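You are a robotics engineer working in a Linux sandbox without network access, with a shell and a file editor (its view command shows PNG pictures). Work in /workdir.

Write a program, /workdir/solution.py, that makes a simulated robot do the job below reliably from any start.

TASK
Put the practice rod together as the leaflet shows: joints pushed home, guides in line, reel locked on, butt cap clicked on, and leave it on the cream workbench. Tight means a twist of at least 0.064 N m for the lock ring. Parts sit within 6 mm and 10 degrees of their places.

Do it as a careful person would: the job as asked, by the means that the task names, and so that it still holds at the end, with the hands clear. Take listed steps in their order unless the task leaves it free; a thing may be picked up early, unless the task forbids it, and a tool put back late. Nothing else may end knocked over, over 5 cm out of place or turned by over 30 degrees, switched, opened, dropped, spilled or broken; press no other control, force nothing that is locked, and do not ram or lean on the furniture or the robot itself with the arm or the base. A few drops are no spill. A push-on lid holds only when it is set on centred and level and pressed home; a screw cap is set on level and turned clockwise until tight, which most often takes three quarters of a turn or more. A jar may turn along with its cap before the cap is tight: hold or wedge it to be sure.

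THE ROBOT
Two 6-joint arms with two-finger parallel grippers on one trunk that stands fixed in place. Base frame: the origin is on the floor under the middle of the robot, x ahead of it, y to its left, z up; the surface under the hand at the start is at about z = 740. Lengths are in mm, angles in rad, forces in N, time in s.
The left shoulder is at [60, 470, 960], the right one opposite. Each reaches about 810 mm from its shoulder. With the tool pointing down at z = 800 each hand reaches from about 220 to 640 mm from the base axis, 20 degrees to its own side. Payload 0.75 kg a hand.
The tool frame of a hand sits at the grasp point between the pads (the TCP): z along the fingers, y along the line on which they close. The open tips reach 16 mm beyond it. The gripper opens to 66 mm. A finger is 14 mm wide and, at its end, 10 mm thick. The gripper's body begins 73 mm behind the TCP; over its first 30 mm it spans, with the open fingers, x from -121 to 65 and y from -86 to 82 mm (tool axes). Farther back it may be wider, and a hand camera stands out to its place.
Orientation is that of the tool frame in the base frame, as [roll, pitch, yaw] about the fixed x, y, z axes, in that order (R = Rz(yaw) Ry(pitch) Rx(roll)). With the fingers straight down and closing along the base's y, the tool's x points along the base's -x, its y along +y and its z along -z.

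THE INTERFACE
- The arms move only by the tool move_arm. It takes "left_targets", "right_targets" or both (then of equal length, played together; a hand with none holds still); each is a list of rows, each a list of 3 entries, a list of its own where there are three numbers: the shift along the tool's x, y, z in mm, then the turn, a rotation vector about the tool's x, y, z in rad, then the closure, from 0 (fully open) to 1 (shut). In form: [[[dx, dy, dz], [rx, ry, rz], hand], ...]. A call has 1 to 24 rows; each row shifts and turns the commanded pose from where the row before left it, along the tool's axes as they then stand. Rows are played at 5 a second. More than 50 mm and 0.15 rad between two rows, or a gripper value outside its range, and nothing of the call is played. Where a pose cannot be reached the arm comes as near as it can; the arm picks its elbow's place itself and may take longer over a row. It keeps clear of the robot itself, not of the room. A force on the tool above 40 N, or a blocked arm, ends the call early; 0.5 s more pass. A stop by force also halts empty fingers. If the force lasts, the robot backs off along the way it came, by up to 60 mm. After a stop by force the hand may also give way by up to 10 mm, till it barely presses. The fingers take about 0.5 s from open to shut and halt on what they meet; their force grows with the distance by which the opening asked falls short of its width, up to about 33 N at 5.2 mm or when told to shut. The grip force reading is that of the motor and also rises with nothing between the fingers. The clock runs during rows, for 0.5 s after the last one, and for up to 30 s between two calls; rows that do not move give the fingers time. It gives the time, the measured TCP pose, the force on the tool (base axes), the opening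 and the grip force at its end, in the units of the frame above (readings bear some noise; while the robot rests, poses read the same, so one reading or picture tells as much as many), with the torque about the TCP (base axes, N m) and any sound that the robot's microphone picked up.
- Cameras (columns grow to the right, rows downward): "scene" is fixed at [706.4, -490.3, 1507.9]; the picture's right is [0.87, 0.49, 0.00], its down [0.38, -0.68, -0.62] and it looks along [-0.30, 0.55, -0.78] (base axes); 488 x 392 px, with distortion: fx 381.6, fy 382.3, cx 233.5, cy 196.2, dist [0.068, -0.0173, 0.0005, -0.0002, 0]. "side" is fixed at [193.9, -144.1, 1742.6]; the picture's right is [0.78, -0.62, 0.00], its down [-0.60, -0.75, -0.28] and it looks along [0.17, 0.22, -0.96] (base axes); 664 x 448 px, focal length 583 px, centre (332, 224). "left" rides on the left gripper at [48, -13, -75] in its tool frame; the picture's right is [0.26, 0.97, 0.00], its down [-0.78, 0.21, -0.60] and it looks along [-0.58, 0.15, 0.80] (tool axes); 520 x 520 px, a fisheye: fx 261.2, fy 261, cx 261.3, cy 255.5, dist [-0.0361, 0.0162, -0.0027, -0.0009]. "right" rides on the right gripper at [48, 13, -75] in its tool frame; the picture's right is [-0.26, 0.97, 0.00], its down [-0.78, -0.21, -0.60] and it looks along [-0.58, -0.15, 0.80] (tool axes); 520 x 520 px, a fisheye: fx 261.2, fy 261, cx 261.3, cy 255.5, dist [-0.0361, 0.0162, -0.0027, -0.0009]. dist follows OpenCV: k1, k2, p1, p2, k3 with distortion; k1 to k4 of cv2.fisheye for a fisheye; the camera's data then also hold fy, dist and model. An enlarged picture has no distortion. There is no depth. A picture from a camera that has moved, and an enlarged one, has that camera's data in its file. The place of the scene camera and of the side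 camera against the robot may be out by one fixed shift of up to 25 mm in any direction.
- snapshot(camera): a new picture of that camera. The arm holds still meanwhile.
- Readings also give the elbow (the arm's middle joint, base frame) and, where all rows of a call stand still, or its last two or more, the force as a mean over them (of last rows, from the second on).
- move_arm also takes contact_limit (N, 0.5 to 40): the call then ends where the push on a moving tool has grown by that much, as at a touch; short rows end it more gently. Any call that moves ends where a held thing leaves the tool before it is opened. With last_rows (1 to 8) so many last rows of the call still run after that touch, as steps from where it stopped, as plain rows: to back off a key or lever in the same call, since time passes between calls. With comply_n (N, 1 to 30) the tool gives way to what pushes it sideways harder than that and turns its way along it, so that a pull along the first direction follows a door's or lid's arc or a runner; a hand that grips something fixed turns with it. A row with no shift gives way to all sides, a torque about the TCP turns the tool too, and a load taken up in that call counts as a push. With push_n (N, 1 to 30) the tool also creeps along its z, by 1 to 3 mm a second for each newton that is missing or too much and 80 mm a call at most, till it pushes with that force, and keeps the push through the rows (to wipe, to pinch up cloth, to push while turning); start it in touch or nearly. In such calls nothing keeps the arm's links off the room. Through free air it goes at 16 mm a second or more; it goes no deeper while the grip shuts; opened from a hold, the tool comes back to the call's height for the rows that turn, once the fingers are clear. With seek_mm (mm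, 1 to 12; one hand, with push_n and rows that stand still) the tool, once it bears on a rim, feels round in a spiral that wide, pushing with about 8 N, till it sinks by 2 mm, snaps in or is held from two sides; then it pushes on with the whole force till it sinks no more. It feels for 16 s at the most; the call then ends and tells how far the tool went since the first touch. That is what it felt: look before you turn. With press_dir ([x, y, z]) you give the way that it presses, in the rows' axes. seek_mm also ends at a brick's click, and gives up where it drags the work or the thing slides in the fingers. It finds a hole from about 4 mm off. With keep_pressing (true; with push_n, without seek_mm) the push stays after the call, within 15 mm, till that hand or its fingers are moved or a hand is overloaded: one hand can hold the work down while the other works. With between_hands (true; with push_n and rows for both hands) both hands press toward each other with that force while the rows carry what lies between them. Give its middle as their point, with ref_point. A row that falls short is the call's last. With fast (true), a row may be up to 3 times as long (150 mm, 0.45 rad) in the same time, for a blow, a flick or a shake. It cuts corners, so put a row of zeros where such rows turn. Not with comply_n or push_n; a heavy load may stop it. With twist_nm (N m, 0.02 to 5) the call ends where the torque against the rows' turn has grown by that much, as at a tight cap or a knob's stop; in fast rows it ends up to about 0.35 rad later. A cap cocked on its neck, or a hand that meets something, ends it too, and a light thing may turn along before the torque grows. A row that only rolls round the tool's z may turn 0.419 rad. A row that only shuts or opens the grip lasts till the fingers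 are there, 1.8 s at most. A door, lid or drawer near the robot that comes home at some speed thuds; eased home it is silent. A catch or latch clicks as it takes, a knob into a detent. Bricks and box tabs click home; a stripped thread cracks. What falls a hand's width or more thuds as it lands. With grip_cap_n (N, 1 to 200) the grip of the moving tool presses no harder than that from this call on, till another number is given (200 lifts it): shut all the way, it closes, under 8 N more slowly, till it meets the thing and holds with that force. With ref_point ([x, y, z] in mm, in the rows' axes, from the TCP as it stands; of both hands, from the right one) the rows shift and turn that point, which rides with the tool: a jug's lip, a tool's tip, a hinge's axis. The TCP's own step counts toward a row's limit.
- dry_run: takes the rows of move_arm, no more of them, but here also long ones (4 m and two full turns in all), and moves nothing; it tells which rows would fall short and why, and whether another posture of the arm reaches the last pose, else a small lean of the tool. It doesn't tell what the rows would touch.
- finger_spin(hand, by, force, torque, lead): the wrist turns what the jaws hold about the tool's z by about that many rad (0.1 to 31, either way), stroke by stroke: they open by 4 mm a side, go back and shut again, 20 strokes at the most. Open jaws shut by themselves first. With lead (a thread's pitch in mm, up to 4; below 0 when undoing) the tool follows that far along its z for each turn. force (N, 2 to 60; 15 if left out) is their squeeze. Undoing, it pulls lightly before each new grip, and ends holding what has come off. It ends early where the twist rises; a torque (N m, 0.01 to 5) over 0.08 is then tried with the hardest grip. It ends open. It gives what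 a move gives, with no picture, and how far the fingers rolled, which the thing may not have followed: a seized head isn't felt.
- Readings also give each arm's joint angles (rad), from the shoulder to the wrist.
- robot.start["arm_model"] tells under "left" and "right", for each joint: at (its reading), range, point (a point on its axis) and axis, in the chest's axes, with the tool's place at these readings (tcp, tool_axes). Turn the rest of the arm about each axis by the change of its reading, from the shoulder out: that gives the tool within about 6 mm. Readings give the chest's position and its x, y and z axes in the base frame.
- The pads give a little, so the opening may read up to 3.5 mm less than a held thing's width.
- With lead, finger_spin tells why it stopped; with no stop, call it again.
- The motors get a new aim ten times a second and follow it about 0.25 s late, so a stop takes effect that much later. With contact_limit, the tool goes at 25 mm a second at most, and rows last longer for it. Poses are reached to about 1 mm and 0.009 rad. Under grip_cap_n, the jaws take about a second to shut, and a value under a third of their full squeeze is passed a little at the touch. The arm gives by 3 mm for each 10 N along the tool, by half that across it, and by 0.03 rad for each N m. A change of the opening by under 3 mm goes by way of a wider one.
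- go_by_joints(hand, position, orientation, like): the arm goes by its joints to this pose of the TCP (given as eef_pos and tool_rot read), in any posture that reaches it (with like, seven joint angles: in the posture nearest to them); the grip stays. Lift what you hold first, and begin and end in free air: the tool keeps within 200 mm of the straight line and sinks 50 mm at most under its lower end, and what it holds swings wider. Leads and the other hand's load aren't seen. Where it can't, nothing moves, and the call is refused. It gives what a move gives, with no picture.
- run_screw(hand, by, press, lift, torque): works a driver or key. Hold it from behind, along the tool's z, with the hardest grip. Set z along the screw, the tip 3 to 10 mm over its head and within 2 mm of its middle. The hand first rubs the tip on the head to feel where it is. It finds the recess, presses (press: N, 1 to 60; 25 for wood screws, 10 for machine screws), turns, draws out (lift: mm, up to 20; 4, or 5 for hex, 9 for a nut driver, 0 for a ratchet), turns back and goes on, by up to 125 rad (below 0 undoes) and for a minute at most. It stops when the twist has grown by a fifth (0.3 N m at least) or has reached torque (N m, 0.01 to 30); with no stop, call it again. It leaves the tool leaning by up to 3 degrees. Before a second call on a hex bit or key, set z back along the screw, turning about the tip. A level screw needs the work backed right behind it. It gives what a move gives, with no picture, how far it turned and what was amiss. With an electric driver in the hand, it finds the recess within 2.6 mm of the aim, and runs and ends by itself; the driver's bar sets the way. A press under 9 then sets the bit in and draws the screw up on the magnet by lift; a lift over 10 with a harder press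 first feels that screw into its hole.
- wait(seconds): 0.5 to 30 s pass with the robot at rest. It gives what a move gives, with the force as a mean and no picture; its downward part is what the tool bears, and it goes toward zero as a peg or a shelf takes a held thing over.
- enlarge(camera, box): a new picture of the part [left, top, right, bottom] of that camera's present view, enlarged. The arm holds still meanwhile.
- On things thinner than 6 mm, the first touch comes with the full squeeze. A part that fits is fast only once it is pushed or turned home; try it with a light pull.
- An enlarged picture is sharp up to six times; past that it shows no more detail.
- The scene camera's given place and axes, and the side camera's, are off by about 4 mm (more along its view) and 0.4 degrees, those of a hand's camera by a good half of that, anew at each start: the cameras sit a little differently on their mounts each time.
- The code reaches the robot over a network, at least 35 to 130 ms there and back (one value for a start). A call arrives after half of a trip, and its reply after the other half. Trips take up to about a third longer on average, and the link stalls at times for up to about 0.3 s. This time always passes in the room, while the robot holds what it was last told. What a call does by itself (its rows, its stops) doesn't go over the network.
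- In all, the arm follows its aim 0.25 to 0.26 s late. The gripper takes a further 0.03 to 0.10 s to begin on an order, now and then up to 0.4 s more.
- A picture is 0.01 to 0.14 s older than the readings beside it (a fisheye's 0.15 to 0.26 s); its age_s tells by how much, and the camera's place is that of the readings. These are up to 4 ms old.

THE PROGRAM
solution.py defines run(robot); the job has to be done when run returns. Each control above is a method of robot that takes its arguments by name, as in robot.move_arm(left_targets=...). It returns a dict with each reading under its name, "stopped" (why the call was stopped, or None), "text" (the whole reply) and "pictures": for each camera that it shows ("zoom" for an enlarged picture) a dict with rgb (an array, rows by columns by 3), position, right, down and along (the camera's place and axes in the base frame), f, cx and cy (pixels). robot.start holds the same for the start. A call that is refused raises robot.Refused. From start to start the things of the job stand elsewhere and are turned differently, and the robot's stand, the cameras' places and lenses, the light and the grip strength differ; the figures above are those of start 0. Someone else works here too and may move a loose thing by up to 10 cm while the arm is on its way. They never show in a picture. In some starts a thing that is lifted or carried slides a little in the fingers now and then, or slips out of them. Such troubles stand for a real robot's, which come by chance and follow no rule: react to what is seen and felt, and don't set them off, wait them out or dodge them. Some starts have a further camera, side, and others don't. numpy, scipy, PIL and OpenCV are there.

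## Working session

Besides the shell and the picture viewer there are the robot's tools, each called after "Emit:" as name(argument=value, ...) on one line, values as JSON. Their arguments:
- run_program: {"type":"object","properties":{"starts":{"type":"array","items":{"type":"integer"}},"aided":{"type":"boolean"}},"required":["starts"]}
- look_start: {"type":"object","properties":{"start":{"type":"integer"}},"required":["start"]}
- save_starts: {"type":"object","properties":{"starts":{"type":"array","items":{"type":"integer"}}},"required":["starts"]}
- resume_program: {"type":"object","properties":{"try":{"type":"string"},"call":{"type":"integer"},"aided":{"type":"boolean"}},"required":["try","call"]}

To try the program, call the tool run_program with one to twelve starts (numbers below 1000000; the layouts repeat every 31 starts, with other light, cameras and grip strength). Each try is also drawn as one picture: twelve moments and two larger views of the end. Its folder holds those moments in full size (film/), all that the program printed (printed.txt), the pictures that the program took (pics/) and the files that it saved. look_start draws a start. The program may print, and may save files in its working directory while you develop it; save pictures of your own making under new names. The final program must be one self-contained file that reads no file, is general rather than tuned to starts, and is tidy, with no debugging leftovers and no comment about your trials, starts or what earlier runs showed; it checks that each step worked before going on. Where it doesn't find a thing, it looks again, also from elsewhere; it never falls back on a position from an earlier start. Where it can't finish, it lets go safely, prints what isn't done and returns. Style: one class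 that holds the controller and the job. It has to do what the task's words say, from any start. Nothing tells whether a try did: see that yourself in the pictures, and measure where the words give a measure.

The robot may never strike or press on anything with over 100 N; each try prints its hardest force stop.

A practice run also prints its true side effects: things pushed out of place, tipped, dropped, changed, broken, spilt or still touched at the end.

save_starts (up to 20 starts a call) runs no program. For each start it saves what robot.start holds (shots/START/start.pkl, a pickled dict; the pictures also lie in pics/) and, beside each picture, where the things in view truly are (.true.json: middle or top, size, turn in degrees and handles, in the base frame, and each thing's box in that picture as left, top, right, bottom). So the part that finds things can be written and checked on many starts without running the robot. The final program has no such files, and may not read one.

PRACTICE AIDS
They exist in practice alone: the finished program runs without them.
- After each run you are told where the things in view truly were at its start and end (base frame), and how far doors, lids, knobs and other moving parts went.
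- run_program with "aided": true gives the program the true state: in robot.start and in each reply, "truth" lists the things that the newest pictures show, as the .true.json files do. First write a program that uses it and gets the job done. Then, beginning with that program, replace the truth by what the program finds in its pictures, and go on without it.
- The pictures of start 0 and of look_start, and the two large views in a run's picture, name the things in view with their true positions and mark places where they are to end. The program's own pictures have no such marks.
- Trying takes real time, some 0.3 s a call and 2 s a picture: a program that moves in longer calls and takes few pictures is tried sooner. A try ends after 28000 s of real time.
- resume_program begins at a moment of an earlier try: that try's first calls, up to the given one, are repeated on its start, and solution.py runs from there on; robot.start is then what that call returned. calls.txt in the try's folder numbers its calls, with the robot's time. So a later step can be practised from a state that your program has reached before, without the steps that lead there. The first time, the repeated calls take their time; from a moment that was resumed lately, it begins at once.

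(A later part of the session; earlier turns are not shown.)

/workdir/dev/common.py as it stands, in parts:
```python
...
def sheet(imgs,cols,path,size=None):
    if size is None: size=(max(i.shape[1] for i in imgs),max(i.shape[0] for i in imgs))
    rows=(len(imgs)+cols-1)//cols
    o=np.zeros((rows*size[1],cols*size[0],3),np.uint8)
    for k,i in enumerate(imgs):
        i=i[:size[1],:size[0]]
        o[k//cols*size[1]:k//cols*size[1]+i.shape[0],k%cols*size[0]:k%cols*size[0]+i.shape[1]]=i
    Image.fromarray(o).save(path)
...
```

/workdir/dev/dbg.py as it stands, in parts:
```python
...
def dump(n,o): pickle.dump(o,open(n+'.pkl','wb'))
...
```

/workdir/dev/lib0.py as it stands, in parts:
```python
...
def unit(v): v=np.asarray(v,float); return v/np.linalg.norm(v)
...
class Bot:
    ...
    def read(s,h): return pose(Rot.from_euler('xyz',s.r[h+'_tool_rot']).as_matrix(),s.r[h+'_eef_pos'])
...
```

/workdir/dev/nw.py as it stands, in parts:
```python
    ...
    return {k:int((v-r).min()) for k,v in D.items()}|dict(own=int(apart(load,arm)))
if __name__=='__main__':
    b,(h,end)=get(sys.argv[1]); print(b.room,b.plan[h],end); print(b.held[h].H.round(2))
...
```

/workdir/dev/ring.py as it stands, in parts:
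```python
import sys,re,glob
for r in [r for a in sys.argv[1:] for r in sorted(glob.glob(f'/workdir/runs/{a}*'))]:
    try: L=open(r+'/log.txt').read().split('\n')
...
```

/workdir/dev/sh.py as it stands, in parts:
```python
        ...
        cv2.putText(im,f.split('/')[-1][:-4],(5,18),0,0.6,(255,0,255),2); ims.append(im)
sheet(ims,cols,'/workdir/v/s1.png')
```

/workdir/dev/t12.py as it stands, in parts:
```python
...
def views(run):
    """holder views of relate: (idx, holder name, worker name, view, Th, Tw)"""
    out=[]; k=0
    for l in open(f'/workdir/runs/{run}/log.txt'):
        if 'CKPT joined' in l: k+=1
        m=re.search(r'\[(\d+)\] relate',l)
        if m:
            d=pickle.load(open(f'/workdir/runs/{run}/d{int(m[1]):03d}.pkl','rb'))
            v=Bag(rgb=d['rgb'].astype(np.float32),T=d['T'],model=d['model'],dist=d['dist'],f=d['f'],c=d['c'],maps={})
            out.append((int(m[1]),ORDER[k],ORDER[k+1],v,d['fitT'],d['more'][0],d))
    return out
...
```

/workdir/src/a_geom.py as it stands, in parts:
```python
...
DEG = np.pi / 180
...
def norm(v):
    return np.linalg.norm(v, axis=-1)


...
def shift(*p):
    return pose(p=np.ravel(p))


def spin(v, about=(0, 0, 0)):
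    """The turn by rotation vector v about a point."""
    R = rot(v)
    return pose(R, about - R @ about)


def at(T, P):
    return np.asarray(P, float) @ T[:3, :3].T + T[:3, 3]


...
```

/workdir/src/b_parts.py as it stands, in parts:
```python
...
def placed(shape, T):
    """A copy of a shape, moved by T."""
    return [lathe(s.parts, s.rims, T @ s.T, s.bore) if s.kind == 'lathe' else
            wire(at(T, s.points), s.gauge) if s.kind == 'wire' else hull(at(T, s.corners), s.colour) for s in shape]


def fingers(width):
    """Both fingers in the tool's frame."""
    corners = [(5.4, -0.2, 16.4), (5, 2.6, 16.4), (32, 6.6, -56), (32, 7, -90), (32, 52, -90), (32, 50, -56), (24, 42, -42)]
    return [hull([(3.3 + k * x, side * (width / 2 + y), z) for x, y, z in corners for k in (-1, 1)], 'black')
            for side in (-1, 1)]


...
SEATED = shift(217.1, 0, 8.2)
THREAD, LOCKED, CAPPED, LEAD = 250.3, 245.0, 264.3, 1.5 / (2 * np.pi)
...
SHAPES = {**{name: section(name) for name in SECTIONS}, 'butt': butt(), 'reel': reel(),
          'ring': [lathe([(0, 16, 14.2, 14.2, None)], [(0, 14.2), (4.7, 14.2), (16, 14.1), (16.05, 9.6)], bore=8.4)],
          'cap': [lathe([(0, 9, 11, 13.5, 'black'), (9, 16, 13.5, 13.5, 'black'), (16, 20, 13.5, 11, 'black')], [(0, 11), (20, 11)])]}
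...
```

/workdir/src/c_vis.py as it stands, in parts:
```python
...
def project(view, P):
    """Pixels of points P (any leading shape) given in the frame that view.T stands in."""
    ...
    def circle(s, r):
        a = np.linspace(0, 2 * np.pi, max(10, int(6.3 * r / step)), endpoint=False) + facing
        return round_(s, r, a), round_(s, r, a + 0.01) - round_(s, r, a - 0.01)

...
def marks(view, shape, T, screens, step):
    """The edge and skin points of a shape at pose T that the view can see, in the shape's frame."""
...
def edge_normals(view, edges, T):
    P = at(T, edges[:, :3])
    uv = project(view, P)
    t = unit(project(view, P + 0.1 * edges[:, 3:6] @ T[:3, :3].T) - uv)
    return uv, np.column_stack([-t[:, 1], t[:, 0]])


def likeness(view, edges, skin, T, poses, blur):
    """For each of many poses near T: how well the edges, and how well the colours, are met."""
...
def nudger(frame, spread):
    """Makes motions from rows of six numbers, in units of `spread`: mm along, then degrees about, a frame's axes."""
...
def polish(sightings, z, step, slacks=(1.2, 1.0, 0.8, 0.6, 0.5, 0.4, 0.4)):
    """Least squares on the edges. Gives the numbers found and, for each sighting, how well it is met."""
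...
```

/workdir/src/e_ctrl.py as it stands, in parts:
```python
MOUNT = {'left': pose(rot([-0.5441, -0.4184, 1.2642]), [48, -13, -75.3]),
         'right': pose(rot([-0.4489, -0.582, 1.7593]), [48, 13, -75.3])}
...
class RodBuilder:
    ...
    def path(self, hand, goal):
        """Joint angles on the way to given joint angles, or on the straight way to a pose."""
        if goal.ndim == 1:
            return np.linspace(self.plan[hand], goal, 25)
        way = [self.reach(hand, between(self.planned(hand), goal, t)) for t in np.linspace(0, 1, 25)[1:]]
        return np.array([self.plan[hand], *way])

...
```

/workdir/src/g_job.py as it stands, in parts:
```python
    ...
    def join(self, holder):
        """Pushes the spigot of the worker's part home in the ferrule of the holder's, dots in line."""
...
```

```bash
cd /workdir/dev; cat > endfit.py <<'E'
import sys,glob,re,pickle,time
sys.path.insert(0,'/workdir')
src=''.join(open(f).read() for f in sorted(glob.glob('/workdir/src/[a-e]_*.py')))
exec(src); 
def log(*a,**k): pass
np.set_printoptions(precision=2,suppress=True,linewidth=200)
def cases(run,part='ring'):
    L=open(f'/workdir/runs/{run}/log.txt').read().split('\n'); out=[]; last=0; on=False
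    for l in L:
        m=re.search(r'\[(\d+)\] ',l[:16])
        if m: last=int(m[1])
        if f'PICK right {part}' in l: on=True
        if 'roll 4.8' in l or 'DONE cap' in l: on=False
        if ' relate ' in l:
            n=l.count('.',0,l.index(']'))-1
            last+=n//2
            if on: out.append(last)
    return out
def load(run,i,part='ring'):
    d=pickle.load(open(f'/workdir/runs/{run}/d{i:03d}.pkl','rb'))
    v=Bag(rgb=d['rgb'].astype(np.float32),T=d['T'],model=d['model'],dist=d['dist'],f=d['f'],c=d['c'],maps={})
    B=d['more'][0]; shape=SHAPES['butt']+(placed(SHAPES['ring'],shift(LOCKED,0,0)) if part=='cap' else [])
    scr=[(d['fitT'],SHAPES[part]),(B@SEATED,SHAPES['reel']),(v.T@inv(MOUNT['right']),fingers(d['width']['right']))]
    return v,shape,B,d['fitT'],scr
def draw(v,shape,T,scr):
    im=v.rgb.astype(np.uint8).copy(); e,k=marks(v,shape,T,scr,0.8)
    for u in project(v,at(T,e[:,:3])): cv2.circle(im,tuple(int(round(x*16)) for x in u),12,(255,0,255),-1,cv2.LINE_AA,4)
    return im
if __name__=='__main__':
    from common import sheet
    ims=[]
    for run in sys.argv[1:]:
      for i in cases(run)[:6]:
        v,shape,B,R,scr=load(run,i); res=[]; t=time.time()
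        eye=at(inv(B),v.T[:3,3]); up=unit(eye*[0,1,1]); ax=np.cross(X,up)
        for a in np.arange(-4,4.1,1):
            for dx in (-4,-2,0,2,4):
                T=B@spin(ax*a*DEG,182*X)@shift(dx,0,0)
                mo=nudger(T@shift(240,0,0),(3,3,3,3,2,2))
                z,f=polish([(v,shape,lambda z:mo(z)@T,scr)],np.zeros(6),1.2); res.append((f[0].edges,a,dx,f[0].T))
        res.sort(key=lambda r:-r[0]); b=res[0]
        print(run,i,'was',(inv(B)@R)[:3,3],'best %.2f'%b[0],b[1:3],(inv(b[3])@R)[:3,3],np.array([r[0] for r in res[:8]]),'%.0fs'%(time.time()-t))
        ims.append(draw(v,shape,b[3],scr))
    sheet(ims[:6],3,'/workdir/v/s1.png')
E
python3 endfit.py 043_start66 043_start48
```

```text
043_start66 176 was [307.68   1.37  -0.85] best 0.88 (np.float64(-4.0), 0) [294.72  -2.43  -2.27] [0.88 0.88 0.87 0.85 0.84 0.81 0.8  0.79] 11s
043_start66 177 was [281.3    0.67   0.52] best 0.89 (np.float64(-4.0), 4) [270.09  -2.67  -0.53] [0.89 0.78 0.78 0.78 0.77 0.77 0.77 0.76] 11s
043_start66 178 was [267.75  -1.24  -0.18] best 0.94 (np.float64(-2.0), 4) [258.21  -0.3    0.34] [0.94 0.94 0.94 0.94 0.92 0.92 0.85 0.82] 9s
043_start66 179 was [260.64  -3.67  -0.14] best 0.81 (np.float64(-3.0), -2) [266.31  -9.4   -4.1 ] [0.81 0.8  0.79 0.79 0.78 0.77 0.77 0.76] 7s
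043_start66 180 was [260.86  -7.14  -2.54] best 0.85 (np.float64(-4.0), -4) [265.24 -13.13  -3.49] [0.85 0.84 0.82 0.81 0.81 0.8  0.79 0.78] 8s
043_start66 181 was [257.87   3.55   1.17] best 0.79 (np.float64(-4.0), 4) [249.19   1.92   0.65] [0.79 0.78 0.77 0.74 0.74 0.73 0.72 0.72] 7s
043_start48 245 was [306.91   2.42  -6.26] best 0.89 (np.float64(-4.0), -2) [297.42   3.02  -2.85] [0.89 0.89 0.89 0.88 0.82 0.82 0.81 0.81] 7s
043_start48 246 was [285.43  -0.3    1.84] best 0.91 (np.float64(2.0), -4) [289.68  -0.25  -1.31] [0.91 0.9  0.9  0.89 0.88 0.87 0.87 0.86] 8s
043_start48 247 was [284.77   0.48   0.88] best 0.90 (np.float64(2.0), 2) [283.4    0.16  -2.32] [0.9  0.87 0.86 0.86 0.86 0.86 0.86 0.86] 9s
043_start48 248 was [265.21   0.1   -1.78] best 0.85 (np.float64(4.0), -4) [269.69  -0.84  -7.14] [0.85 0.85 0.84 0.83 0.81 0.81 0.8  0.8 ] 9s
043_start48 249 was [260.94  -0.22  -0.39] best 0.84 (np.float64(4.0), -4) [264.51  -0.84  -5.96] [0.84 0.8  0.76 0.75 0.74 0.74 0.74 0.74] 9s
043_start48 250 was [254.39   1.54   0.77] best 0.76 (np.float64(-4.0), -2) [257.83   1.96   7.13] [0.76 0.67 0.65 0.65 0.64 0.64 0.64 0.64] 8s
```

View /workdir/v/s1.png

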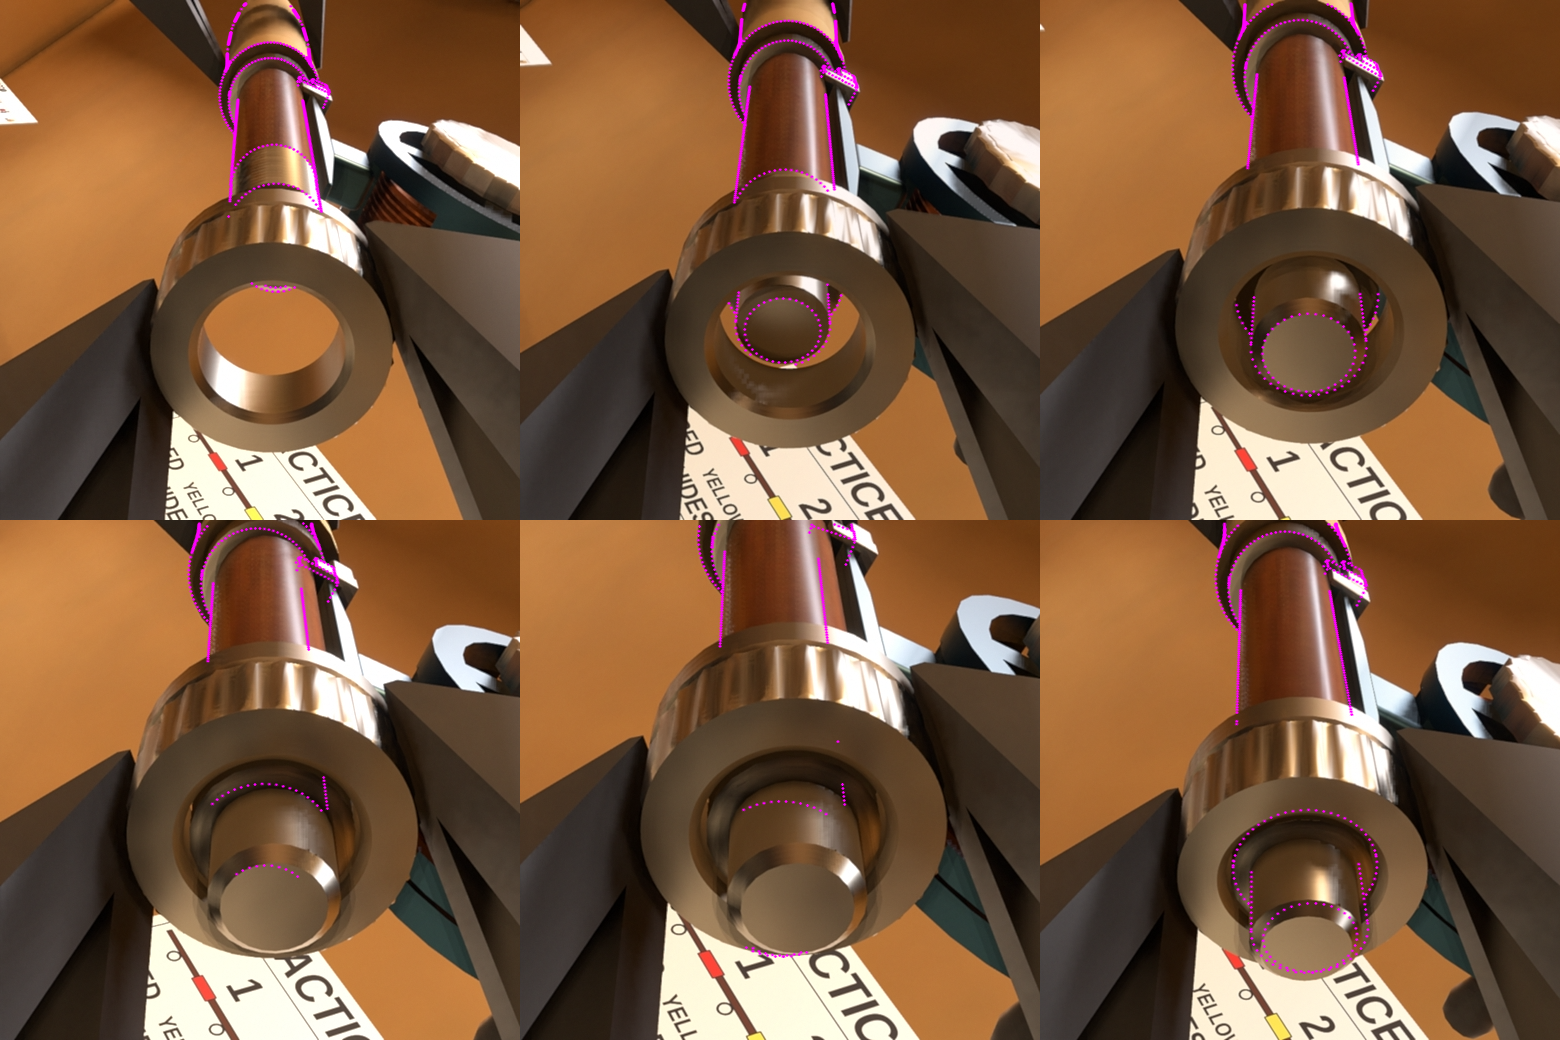

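```bash
cd /workdir/dev; for r in ../runs/03[7-9]* ../runs/04*; do [ -f $r/log.txt ] && grep -q "PICK right ring" $r/log.txt && echo -n "$(basename $r) "; done; echo; cat > endtruth.py <<'E'
from endfit import *
from common import sheet
out=[]; ims=[]
for run in sys.argv[1:]:
    cs=cases(run)
    for i in cs[:3]:
        v,shape,B,R,scr=load(run,i); res=[]
        eye=at(inv(B),v.T[:3,3]); ax=np.cross(X,unit(eye*[0,1,1]))
        for a in np.arange(-6,6.1,1.5):
            for dx in (-6,-3,0,3,6,9,12):
                T=B@spin(ax*a*DEG,182*X)@shift(dx,0,0)
                for _ in range(2):
                    mo=nudger(T@shift(240,0,0),(3,3,3,3,2,2))
                    z,f=polish([(v,shape,lambda z:mo(z)@T,scr)],np.zeros(6),1.2,(1.2,.8,.4)); T=f[0].T
                res.append((f[0].edges,f[0].count,T))
        res.sort(key=lambda r:-r[0]); b=res[0]
        print(run,i,'was',(inv(B)@R)[:3,3],'best %.2f %d'%b[:2],(inv(b[2])@R)[:3,3],np.array([r[0] for r in res[:6]]),flush=True)
        out.append((run,i,b[2])); ims.append(cv2.resize(draw(v,shape,b[2],scr),None,fx=.75,fy=.75,interpolation=cv2.INTER_AREA))
pickle.dump(out,open('/workdir/dev/endtruth.pkl','wb')); sheet(ims,3,'/workdir/v/s1.png')
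E
python3 endtruth.py 043_start66 043_start48 043_start63
```

```text
043_start48 043_start63 043_start66 
043_start66 176 was [307.68   1.37  -0.85] best 0.86 243 [296.    -2.34  -2.56] [0.86 0.85 0.83 0.8  0.78 0.78]
043_start66 177 was [281.3    0.67   0.52] best 0.91 238 [270.04  -2.65  -0.59] [0.91 0.89 0.85 0.82 0.79 0.77]
043_start66 178 was [267.75  -1.24  -0.18] best 0.94 237 [258.08  -0.22   0.38] [0.94 0.92 0.91 0.85 0.83 0.82]
043_start48 245 was [306.91   2.42  -6.26] best 0.88 221 [297.4    2.9   -3.31] [0.88 0.86 0.85 0.82 0.81 0.8 ]
043_start48 246 was [285.43  -0.3    1.84] best 0.92 146 [288.43  -0.43  -2.  ] [0.92 0.9  0.9  0.88 0.87 0.86]
043_start48 247 was [284.77   0.48   0.88] best 0.88 137 [291.21  -0.3   -4.5 ] [0.88 0.87 0.86 0.86 0.86 0.85]
043_start63 191 was [299.24   2.38   1.94] best 0.93 254 [296.47   0.29  -1.04] [0.93 0.93 0.92 0.92 0.9  0.89]
043_start63 192 was [282.67  -0.86   1.08] best 0.92 255 [281.21  -2.4   -1.63] [0.92 0.92 0.92 0.91 0.91 0.89]
043_start63 193 was [282.53  -0.22   0.6 ] best 0.91 252 [279.87  -0.88  -1.06] [0.91 0.91 0.91 0.9  0.9  0.9 ]
```

View /workdir/v/s1.png

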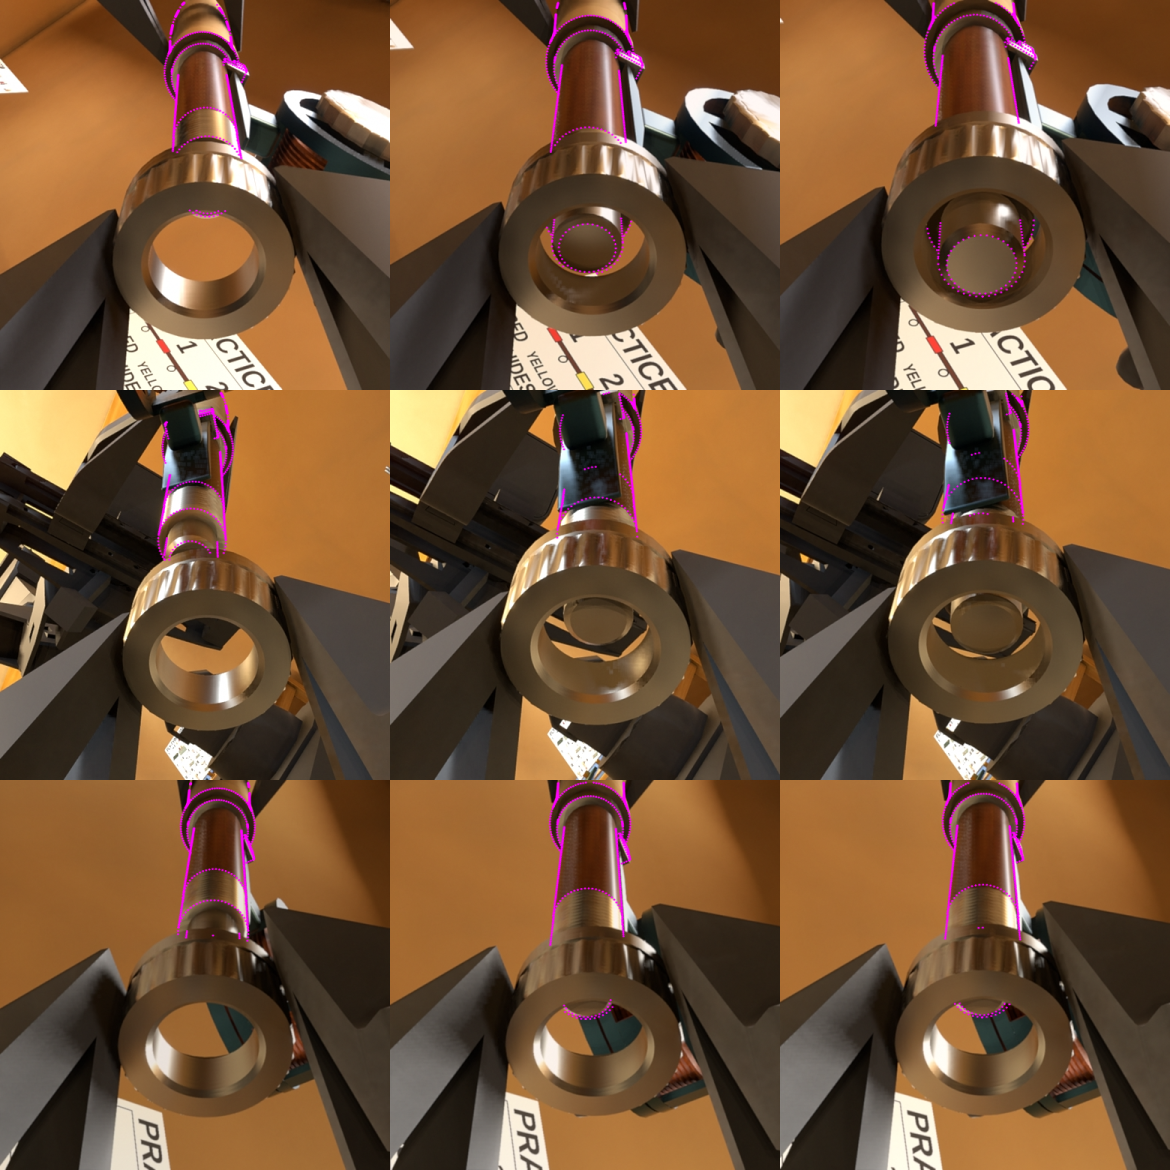

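```bash
cd /workdir/dev; cat > endb.py <<'E'
from endfit import *
tr=pickle.load(open('endtruth.pkl','rb'))
for run,i,T in tr:
    if i in(246,247): continue
    v,shape,B,R,scr=load(run,i)
    s=''
    for M in (T,B):
        e,k=marks(v,shape,M,scr,2.4); s+=' | '+' '.join('%.2f/%.2f'%tuple(likeness(v,e,k,M,M[None],b)[:,0]*[np.sqrt(b),1]) for b in (1,2,4,8))
    print(run,i,s)
E
python3 endb.py
```

```text
043_start66 176  | 0.48/0.32 0.58/0.31 0.65/0.28 0.72/0.27 | 0.41/0.31 0.51/0.30 0.58/0.28 0.69/0.28
043_start66 177  | 0.49/0.21 0.58/0.21 0.63/0.20 0.69/0.24 | 0.38/0.29 0.48/0.28 0.56/0.27 0.67/0.28
043_start66 178  | 0.52/0.14 0.62/0.14 0.66/0.12 0.72/0.14 | 0.30/0.12 0.39/0.11 0.48/0.10 0.58/0.13
043_start48 245  | 0.45/0.36 0.54/0.34 0.59/0.30 0.63/0.24 | 0.37/0.40 0.45/0.39 0.52/0.36 0.58/0.27
043_start63 191  | 0.52/0.58 0.63/0.55 0.71/0.45 0.77/0.32 | 0.45/0.58 0.55/0.54 0.63/0.44 0.70/0.32
043_start63 192  | 0.55/0.64 0.67/0.59 0.75/0.47 0.80/0.34 | 0.52/0.66 0.62/0.59 0.71/0.47 0.79/0.34
043_start63 193  | 0.53/0.62 0.65/0.56 0.72/0.46 0.78/0.32 | 0.51/0.60 0.62/0.55 0.72/0.44 0.80/0.31
```

```bash
cd /workdir/dev; cat > endb.py <<'E'
from endfit import *
tr=[t for t in pickle.load(open('endtruth.pkl','rb')) if t[1] not in(246,247,193)]
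def hunt2(sightings, step, turns=12, elite=20, keep=0.2, wc=1.0, seed=0, n=250):
    z, root, dice = np.zeros(6), np.eye(6), np.random.default_rng(seed)
    for turn in range(turns):
        trials = np.vstack([z, z + dice.standard_normal((800 if turn < 2 else n, 6)) @ root.T])
        score = -0.002 * (trials ** 2).sum(1)
        if turn % 3 == 0:
            seen = [marks(view, shape, poses(z[None])[0], screens, 2 * step) for view, shape, poses, screens in sightings]
        for (view, _, poses, _), (edges, skin) in zip(sightings, seen):
            if len(edges):
                M = poses(trials)
                P = edges[::4, :3] @ M[:60, :3, :3].transpose(0, 2, 1) + M[:60, None, :3, 3]
                blur = int(2 ** np.clip(np.round(np.log2(0.3 * np.sqrt(project(view, P).var(0).mean()) + 1e-3)), 0, 4))
                lines, colour = likeness(view, edges, skin, M[0], M, blur)
                score += (np.sqrt(blur) * lines + wc*colour) / len(sightings)
        best = trials[np.argsort(-score)[:elite]]
        z = best.mean(0)
        root = np.linalg.cholesky((1-keep) * np.cov(best.T) + keep * root @ root.T + 1e-9 * np.eye(6))
    return z
def weak(S,z):
    view,shape,poses,scr=S[0]; M=poses(z+np.vstack([0*z,1e-3*np.eye(6)])); e,_=marks(view,shape,M[0],scr,2.4); uv,n=edge_normals(view,e,M[0])
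    J=((project(view,e[:,:3]@M[1:,:3,:3].transpose(0,2,1)+M[1:,None,:3,3])-uv)*n).sum(2).T*1e3*np.sqrt(e[:,6:]/e[:,6].sum())
    return np.linalg.svd(J,full_matrices=False)[1:]
def fin(S,zs):
    return max((polish(S,z,1.2)[1][0] for z in zs),key=lambda f:f.edges)
def valley(S,z,k=1):
    s,V=weak(S,z); return [z+t*V[-1-j] for j in range(k) for t in (-3,-2,-1,0,1,2,3)]
def again(S,z,px=6,blur=2,turns=8):
    view,shape,poses,scr=S[0]; s,V=weak(S,z); root=V.T*np.minimum(1.5,px/s); dice=np.random.default_rng(0)
    for turn in range(turns):
        trials=np.vstack([z,z+dice.standard_normal((1500 if turn<1 else 400,6))@root.T]); M=poses(trials)
        if turn%3==0: e,k=marks(view,shape,M[0],scr,2.4)
        sc=np.sqrt(blur)*likeness(view,e,k[:0],M[0],M,blur)[0]-0.002*(trials**2).sum(1)
        best=trials[np.argsort(-sc)[:20]]; z=best.mean(0); root=np.linalg.cholesky(.8*np.cov(best.T)+.2*root@root.T+1e-9*np.eye(6))
    return z
V={'hunt':lambda S:fin(S,[hunt2(S,1.2)]),
   'nocol':lambda S:fin(S,[hunt2(S,1.2,wc=0)]),
   'slow':lambda S:fin(S,[hunt2(S,1.2,turns=24,elite=40,keep=.4,wc=.5,n=400)]),
   '4seeds':lambda S:fin(S,[hunt2(S,1.2,seed=k) for k in range(4)]),
   'valley1':lambda S:fin(S,valley(S,hunt2(S,1.2))),
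   'valley2':lambda S:fin(S,valley(S,hunt2(S,1.2),2)),
   'again':lambda S:fin(S,[again(S,hunt2(S,1.2))]),
   'again4':lambda S:fin(S,[again(S,hunt2(S,1.2),8,4)]),
}
for name in sys.argv[1:] or V:
    rng=np.random.default_rng(1); E=[]; t=time.time()
    for run,i,T in tr:
        v,shape,B,R,scr=load(run,i); scr[1]=(T@SEATED,SHAPES['reel']); c=T@shift(255,0,0)
        for k in range(4):
            T0=nudger(c,(3,3,3,1.5,1.5,1.5))(rng.standard_normal((1,6)))[0]@T
            mo=nudger(shift(c[:3,3]),np.array([1,1,1,.4,.4,.4])*4)
            f=V[name]([(v,shape,lambda z:mo(z)@T0,scr)])
            d=(inv(f.T)@R-inv(T)@R)[:3,3]; E.append((abs(d[0]),norm(d[1:]),f.edges))
    E=np.array(E); print(name,'ax',E[:,0].reshape(-1,4).mean(1),'lat',E[:,1].reshape(-1,4).mean(1),'bad',(E[:,1]>2).sum(),(E[:,0]>3).sum(),'edges %.2f'%E[:,2].mean(),'%.1fs'%((time.time()-t)/len(E)),flush=True)
E
OMP_NUM_THREADS=1 python3 endb.py hunt nocol slow 4seeds & OMP_NUM_THREADS=1 python3 endb.py valley1 valley2 again again4; wait
```

```text
hunt ax [4.17 8.25 3.4  6.02 1.48 1.34] lat [2.73 5.78 3.51 3.76 0.6  1.35] bad 14 9 edges 0.72 0.7s
nocol ax [2.62 0.56 0.05 3.48 1.34 1.73] lat [0.98 0.28 0.05 0.9  0.59 1.99] bad 3 2 edges 0.90 0.6s
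valley1 ax [4.24 8.66 3.62 6.15 1.5  1.35] lat [2.75 5.91 3.56 3.73 0.61 1.31] bad 14 9 edges 0.73 2.3s
slow ax [1.56 3.18 0.05 3.68 0.86 1.47] lat [1.4  1.72 0.04 3.48 0.37 1.25] bad 5 2 edges 0.87 1.2s
4seeds ax [3.81 5.71 5.88 1.59 1.37 1.39] lat [3.03 5.83 3.99 2.24 0.55 1.37] bad 12 8 edges 0.75 2.7s
valley2 ax [2.51 9.91 5.64 6.14 1.29 1.24] lat [3.11 6.17 3.84 3.69 0.55 0.99] bad 14 10 edges 0.74 4.2s
again ax [5.4  0.57 0.05 6.21 1.33 1.36] lat [1.83 0.29 0.04 3.21 0.57 1.13] bad 5 5 edges 0.88 1.0s
again4 ax [7.26 0.64 0.04 4.6  1.28 1.2 ] lat [2.07 0.32 0.03 4.24 0.59 1.18] bad 6 5 edges 0.88 1.0s
```

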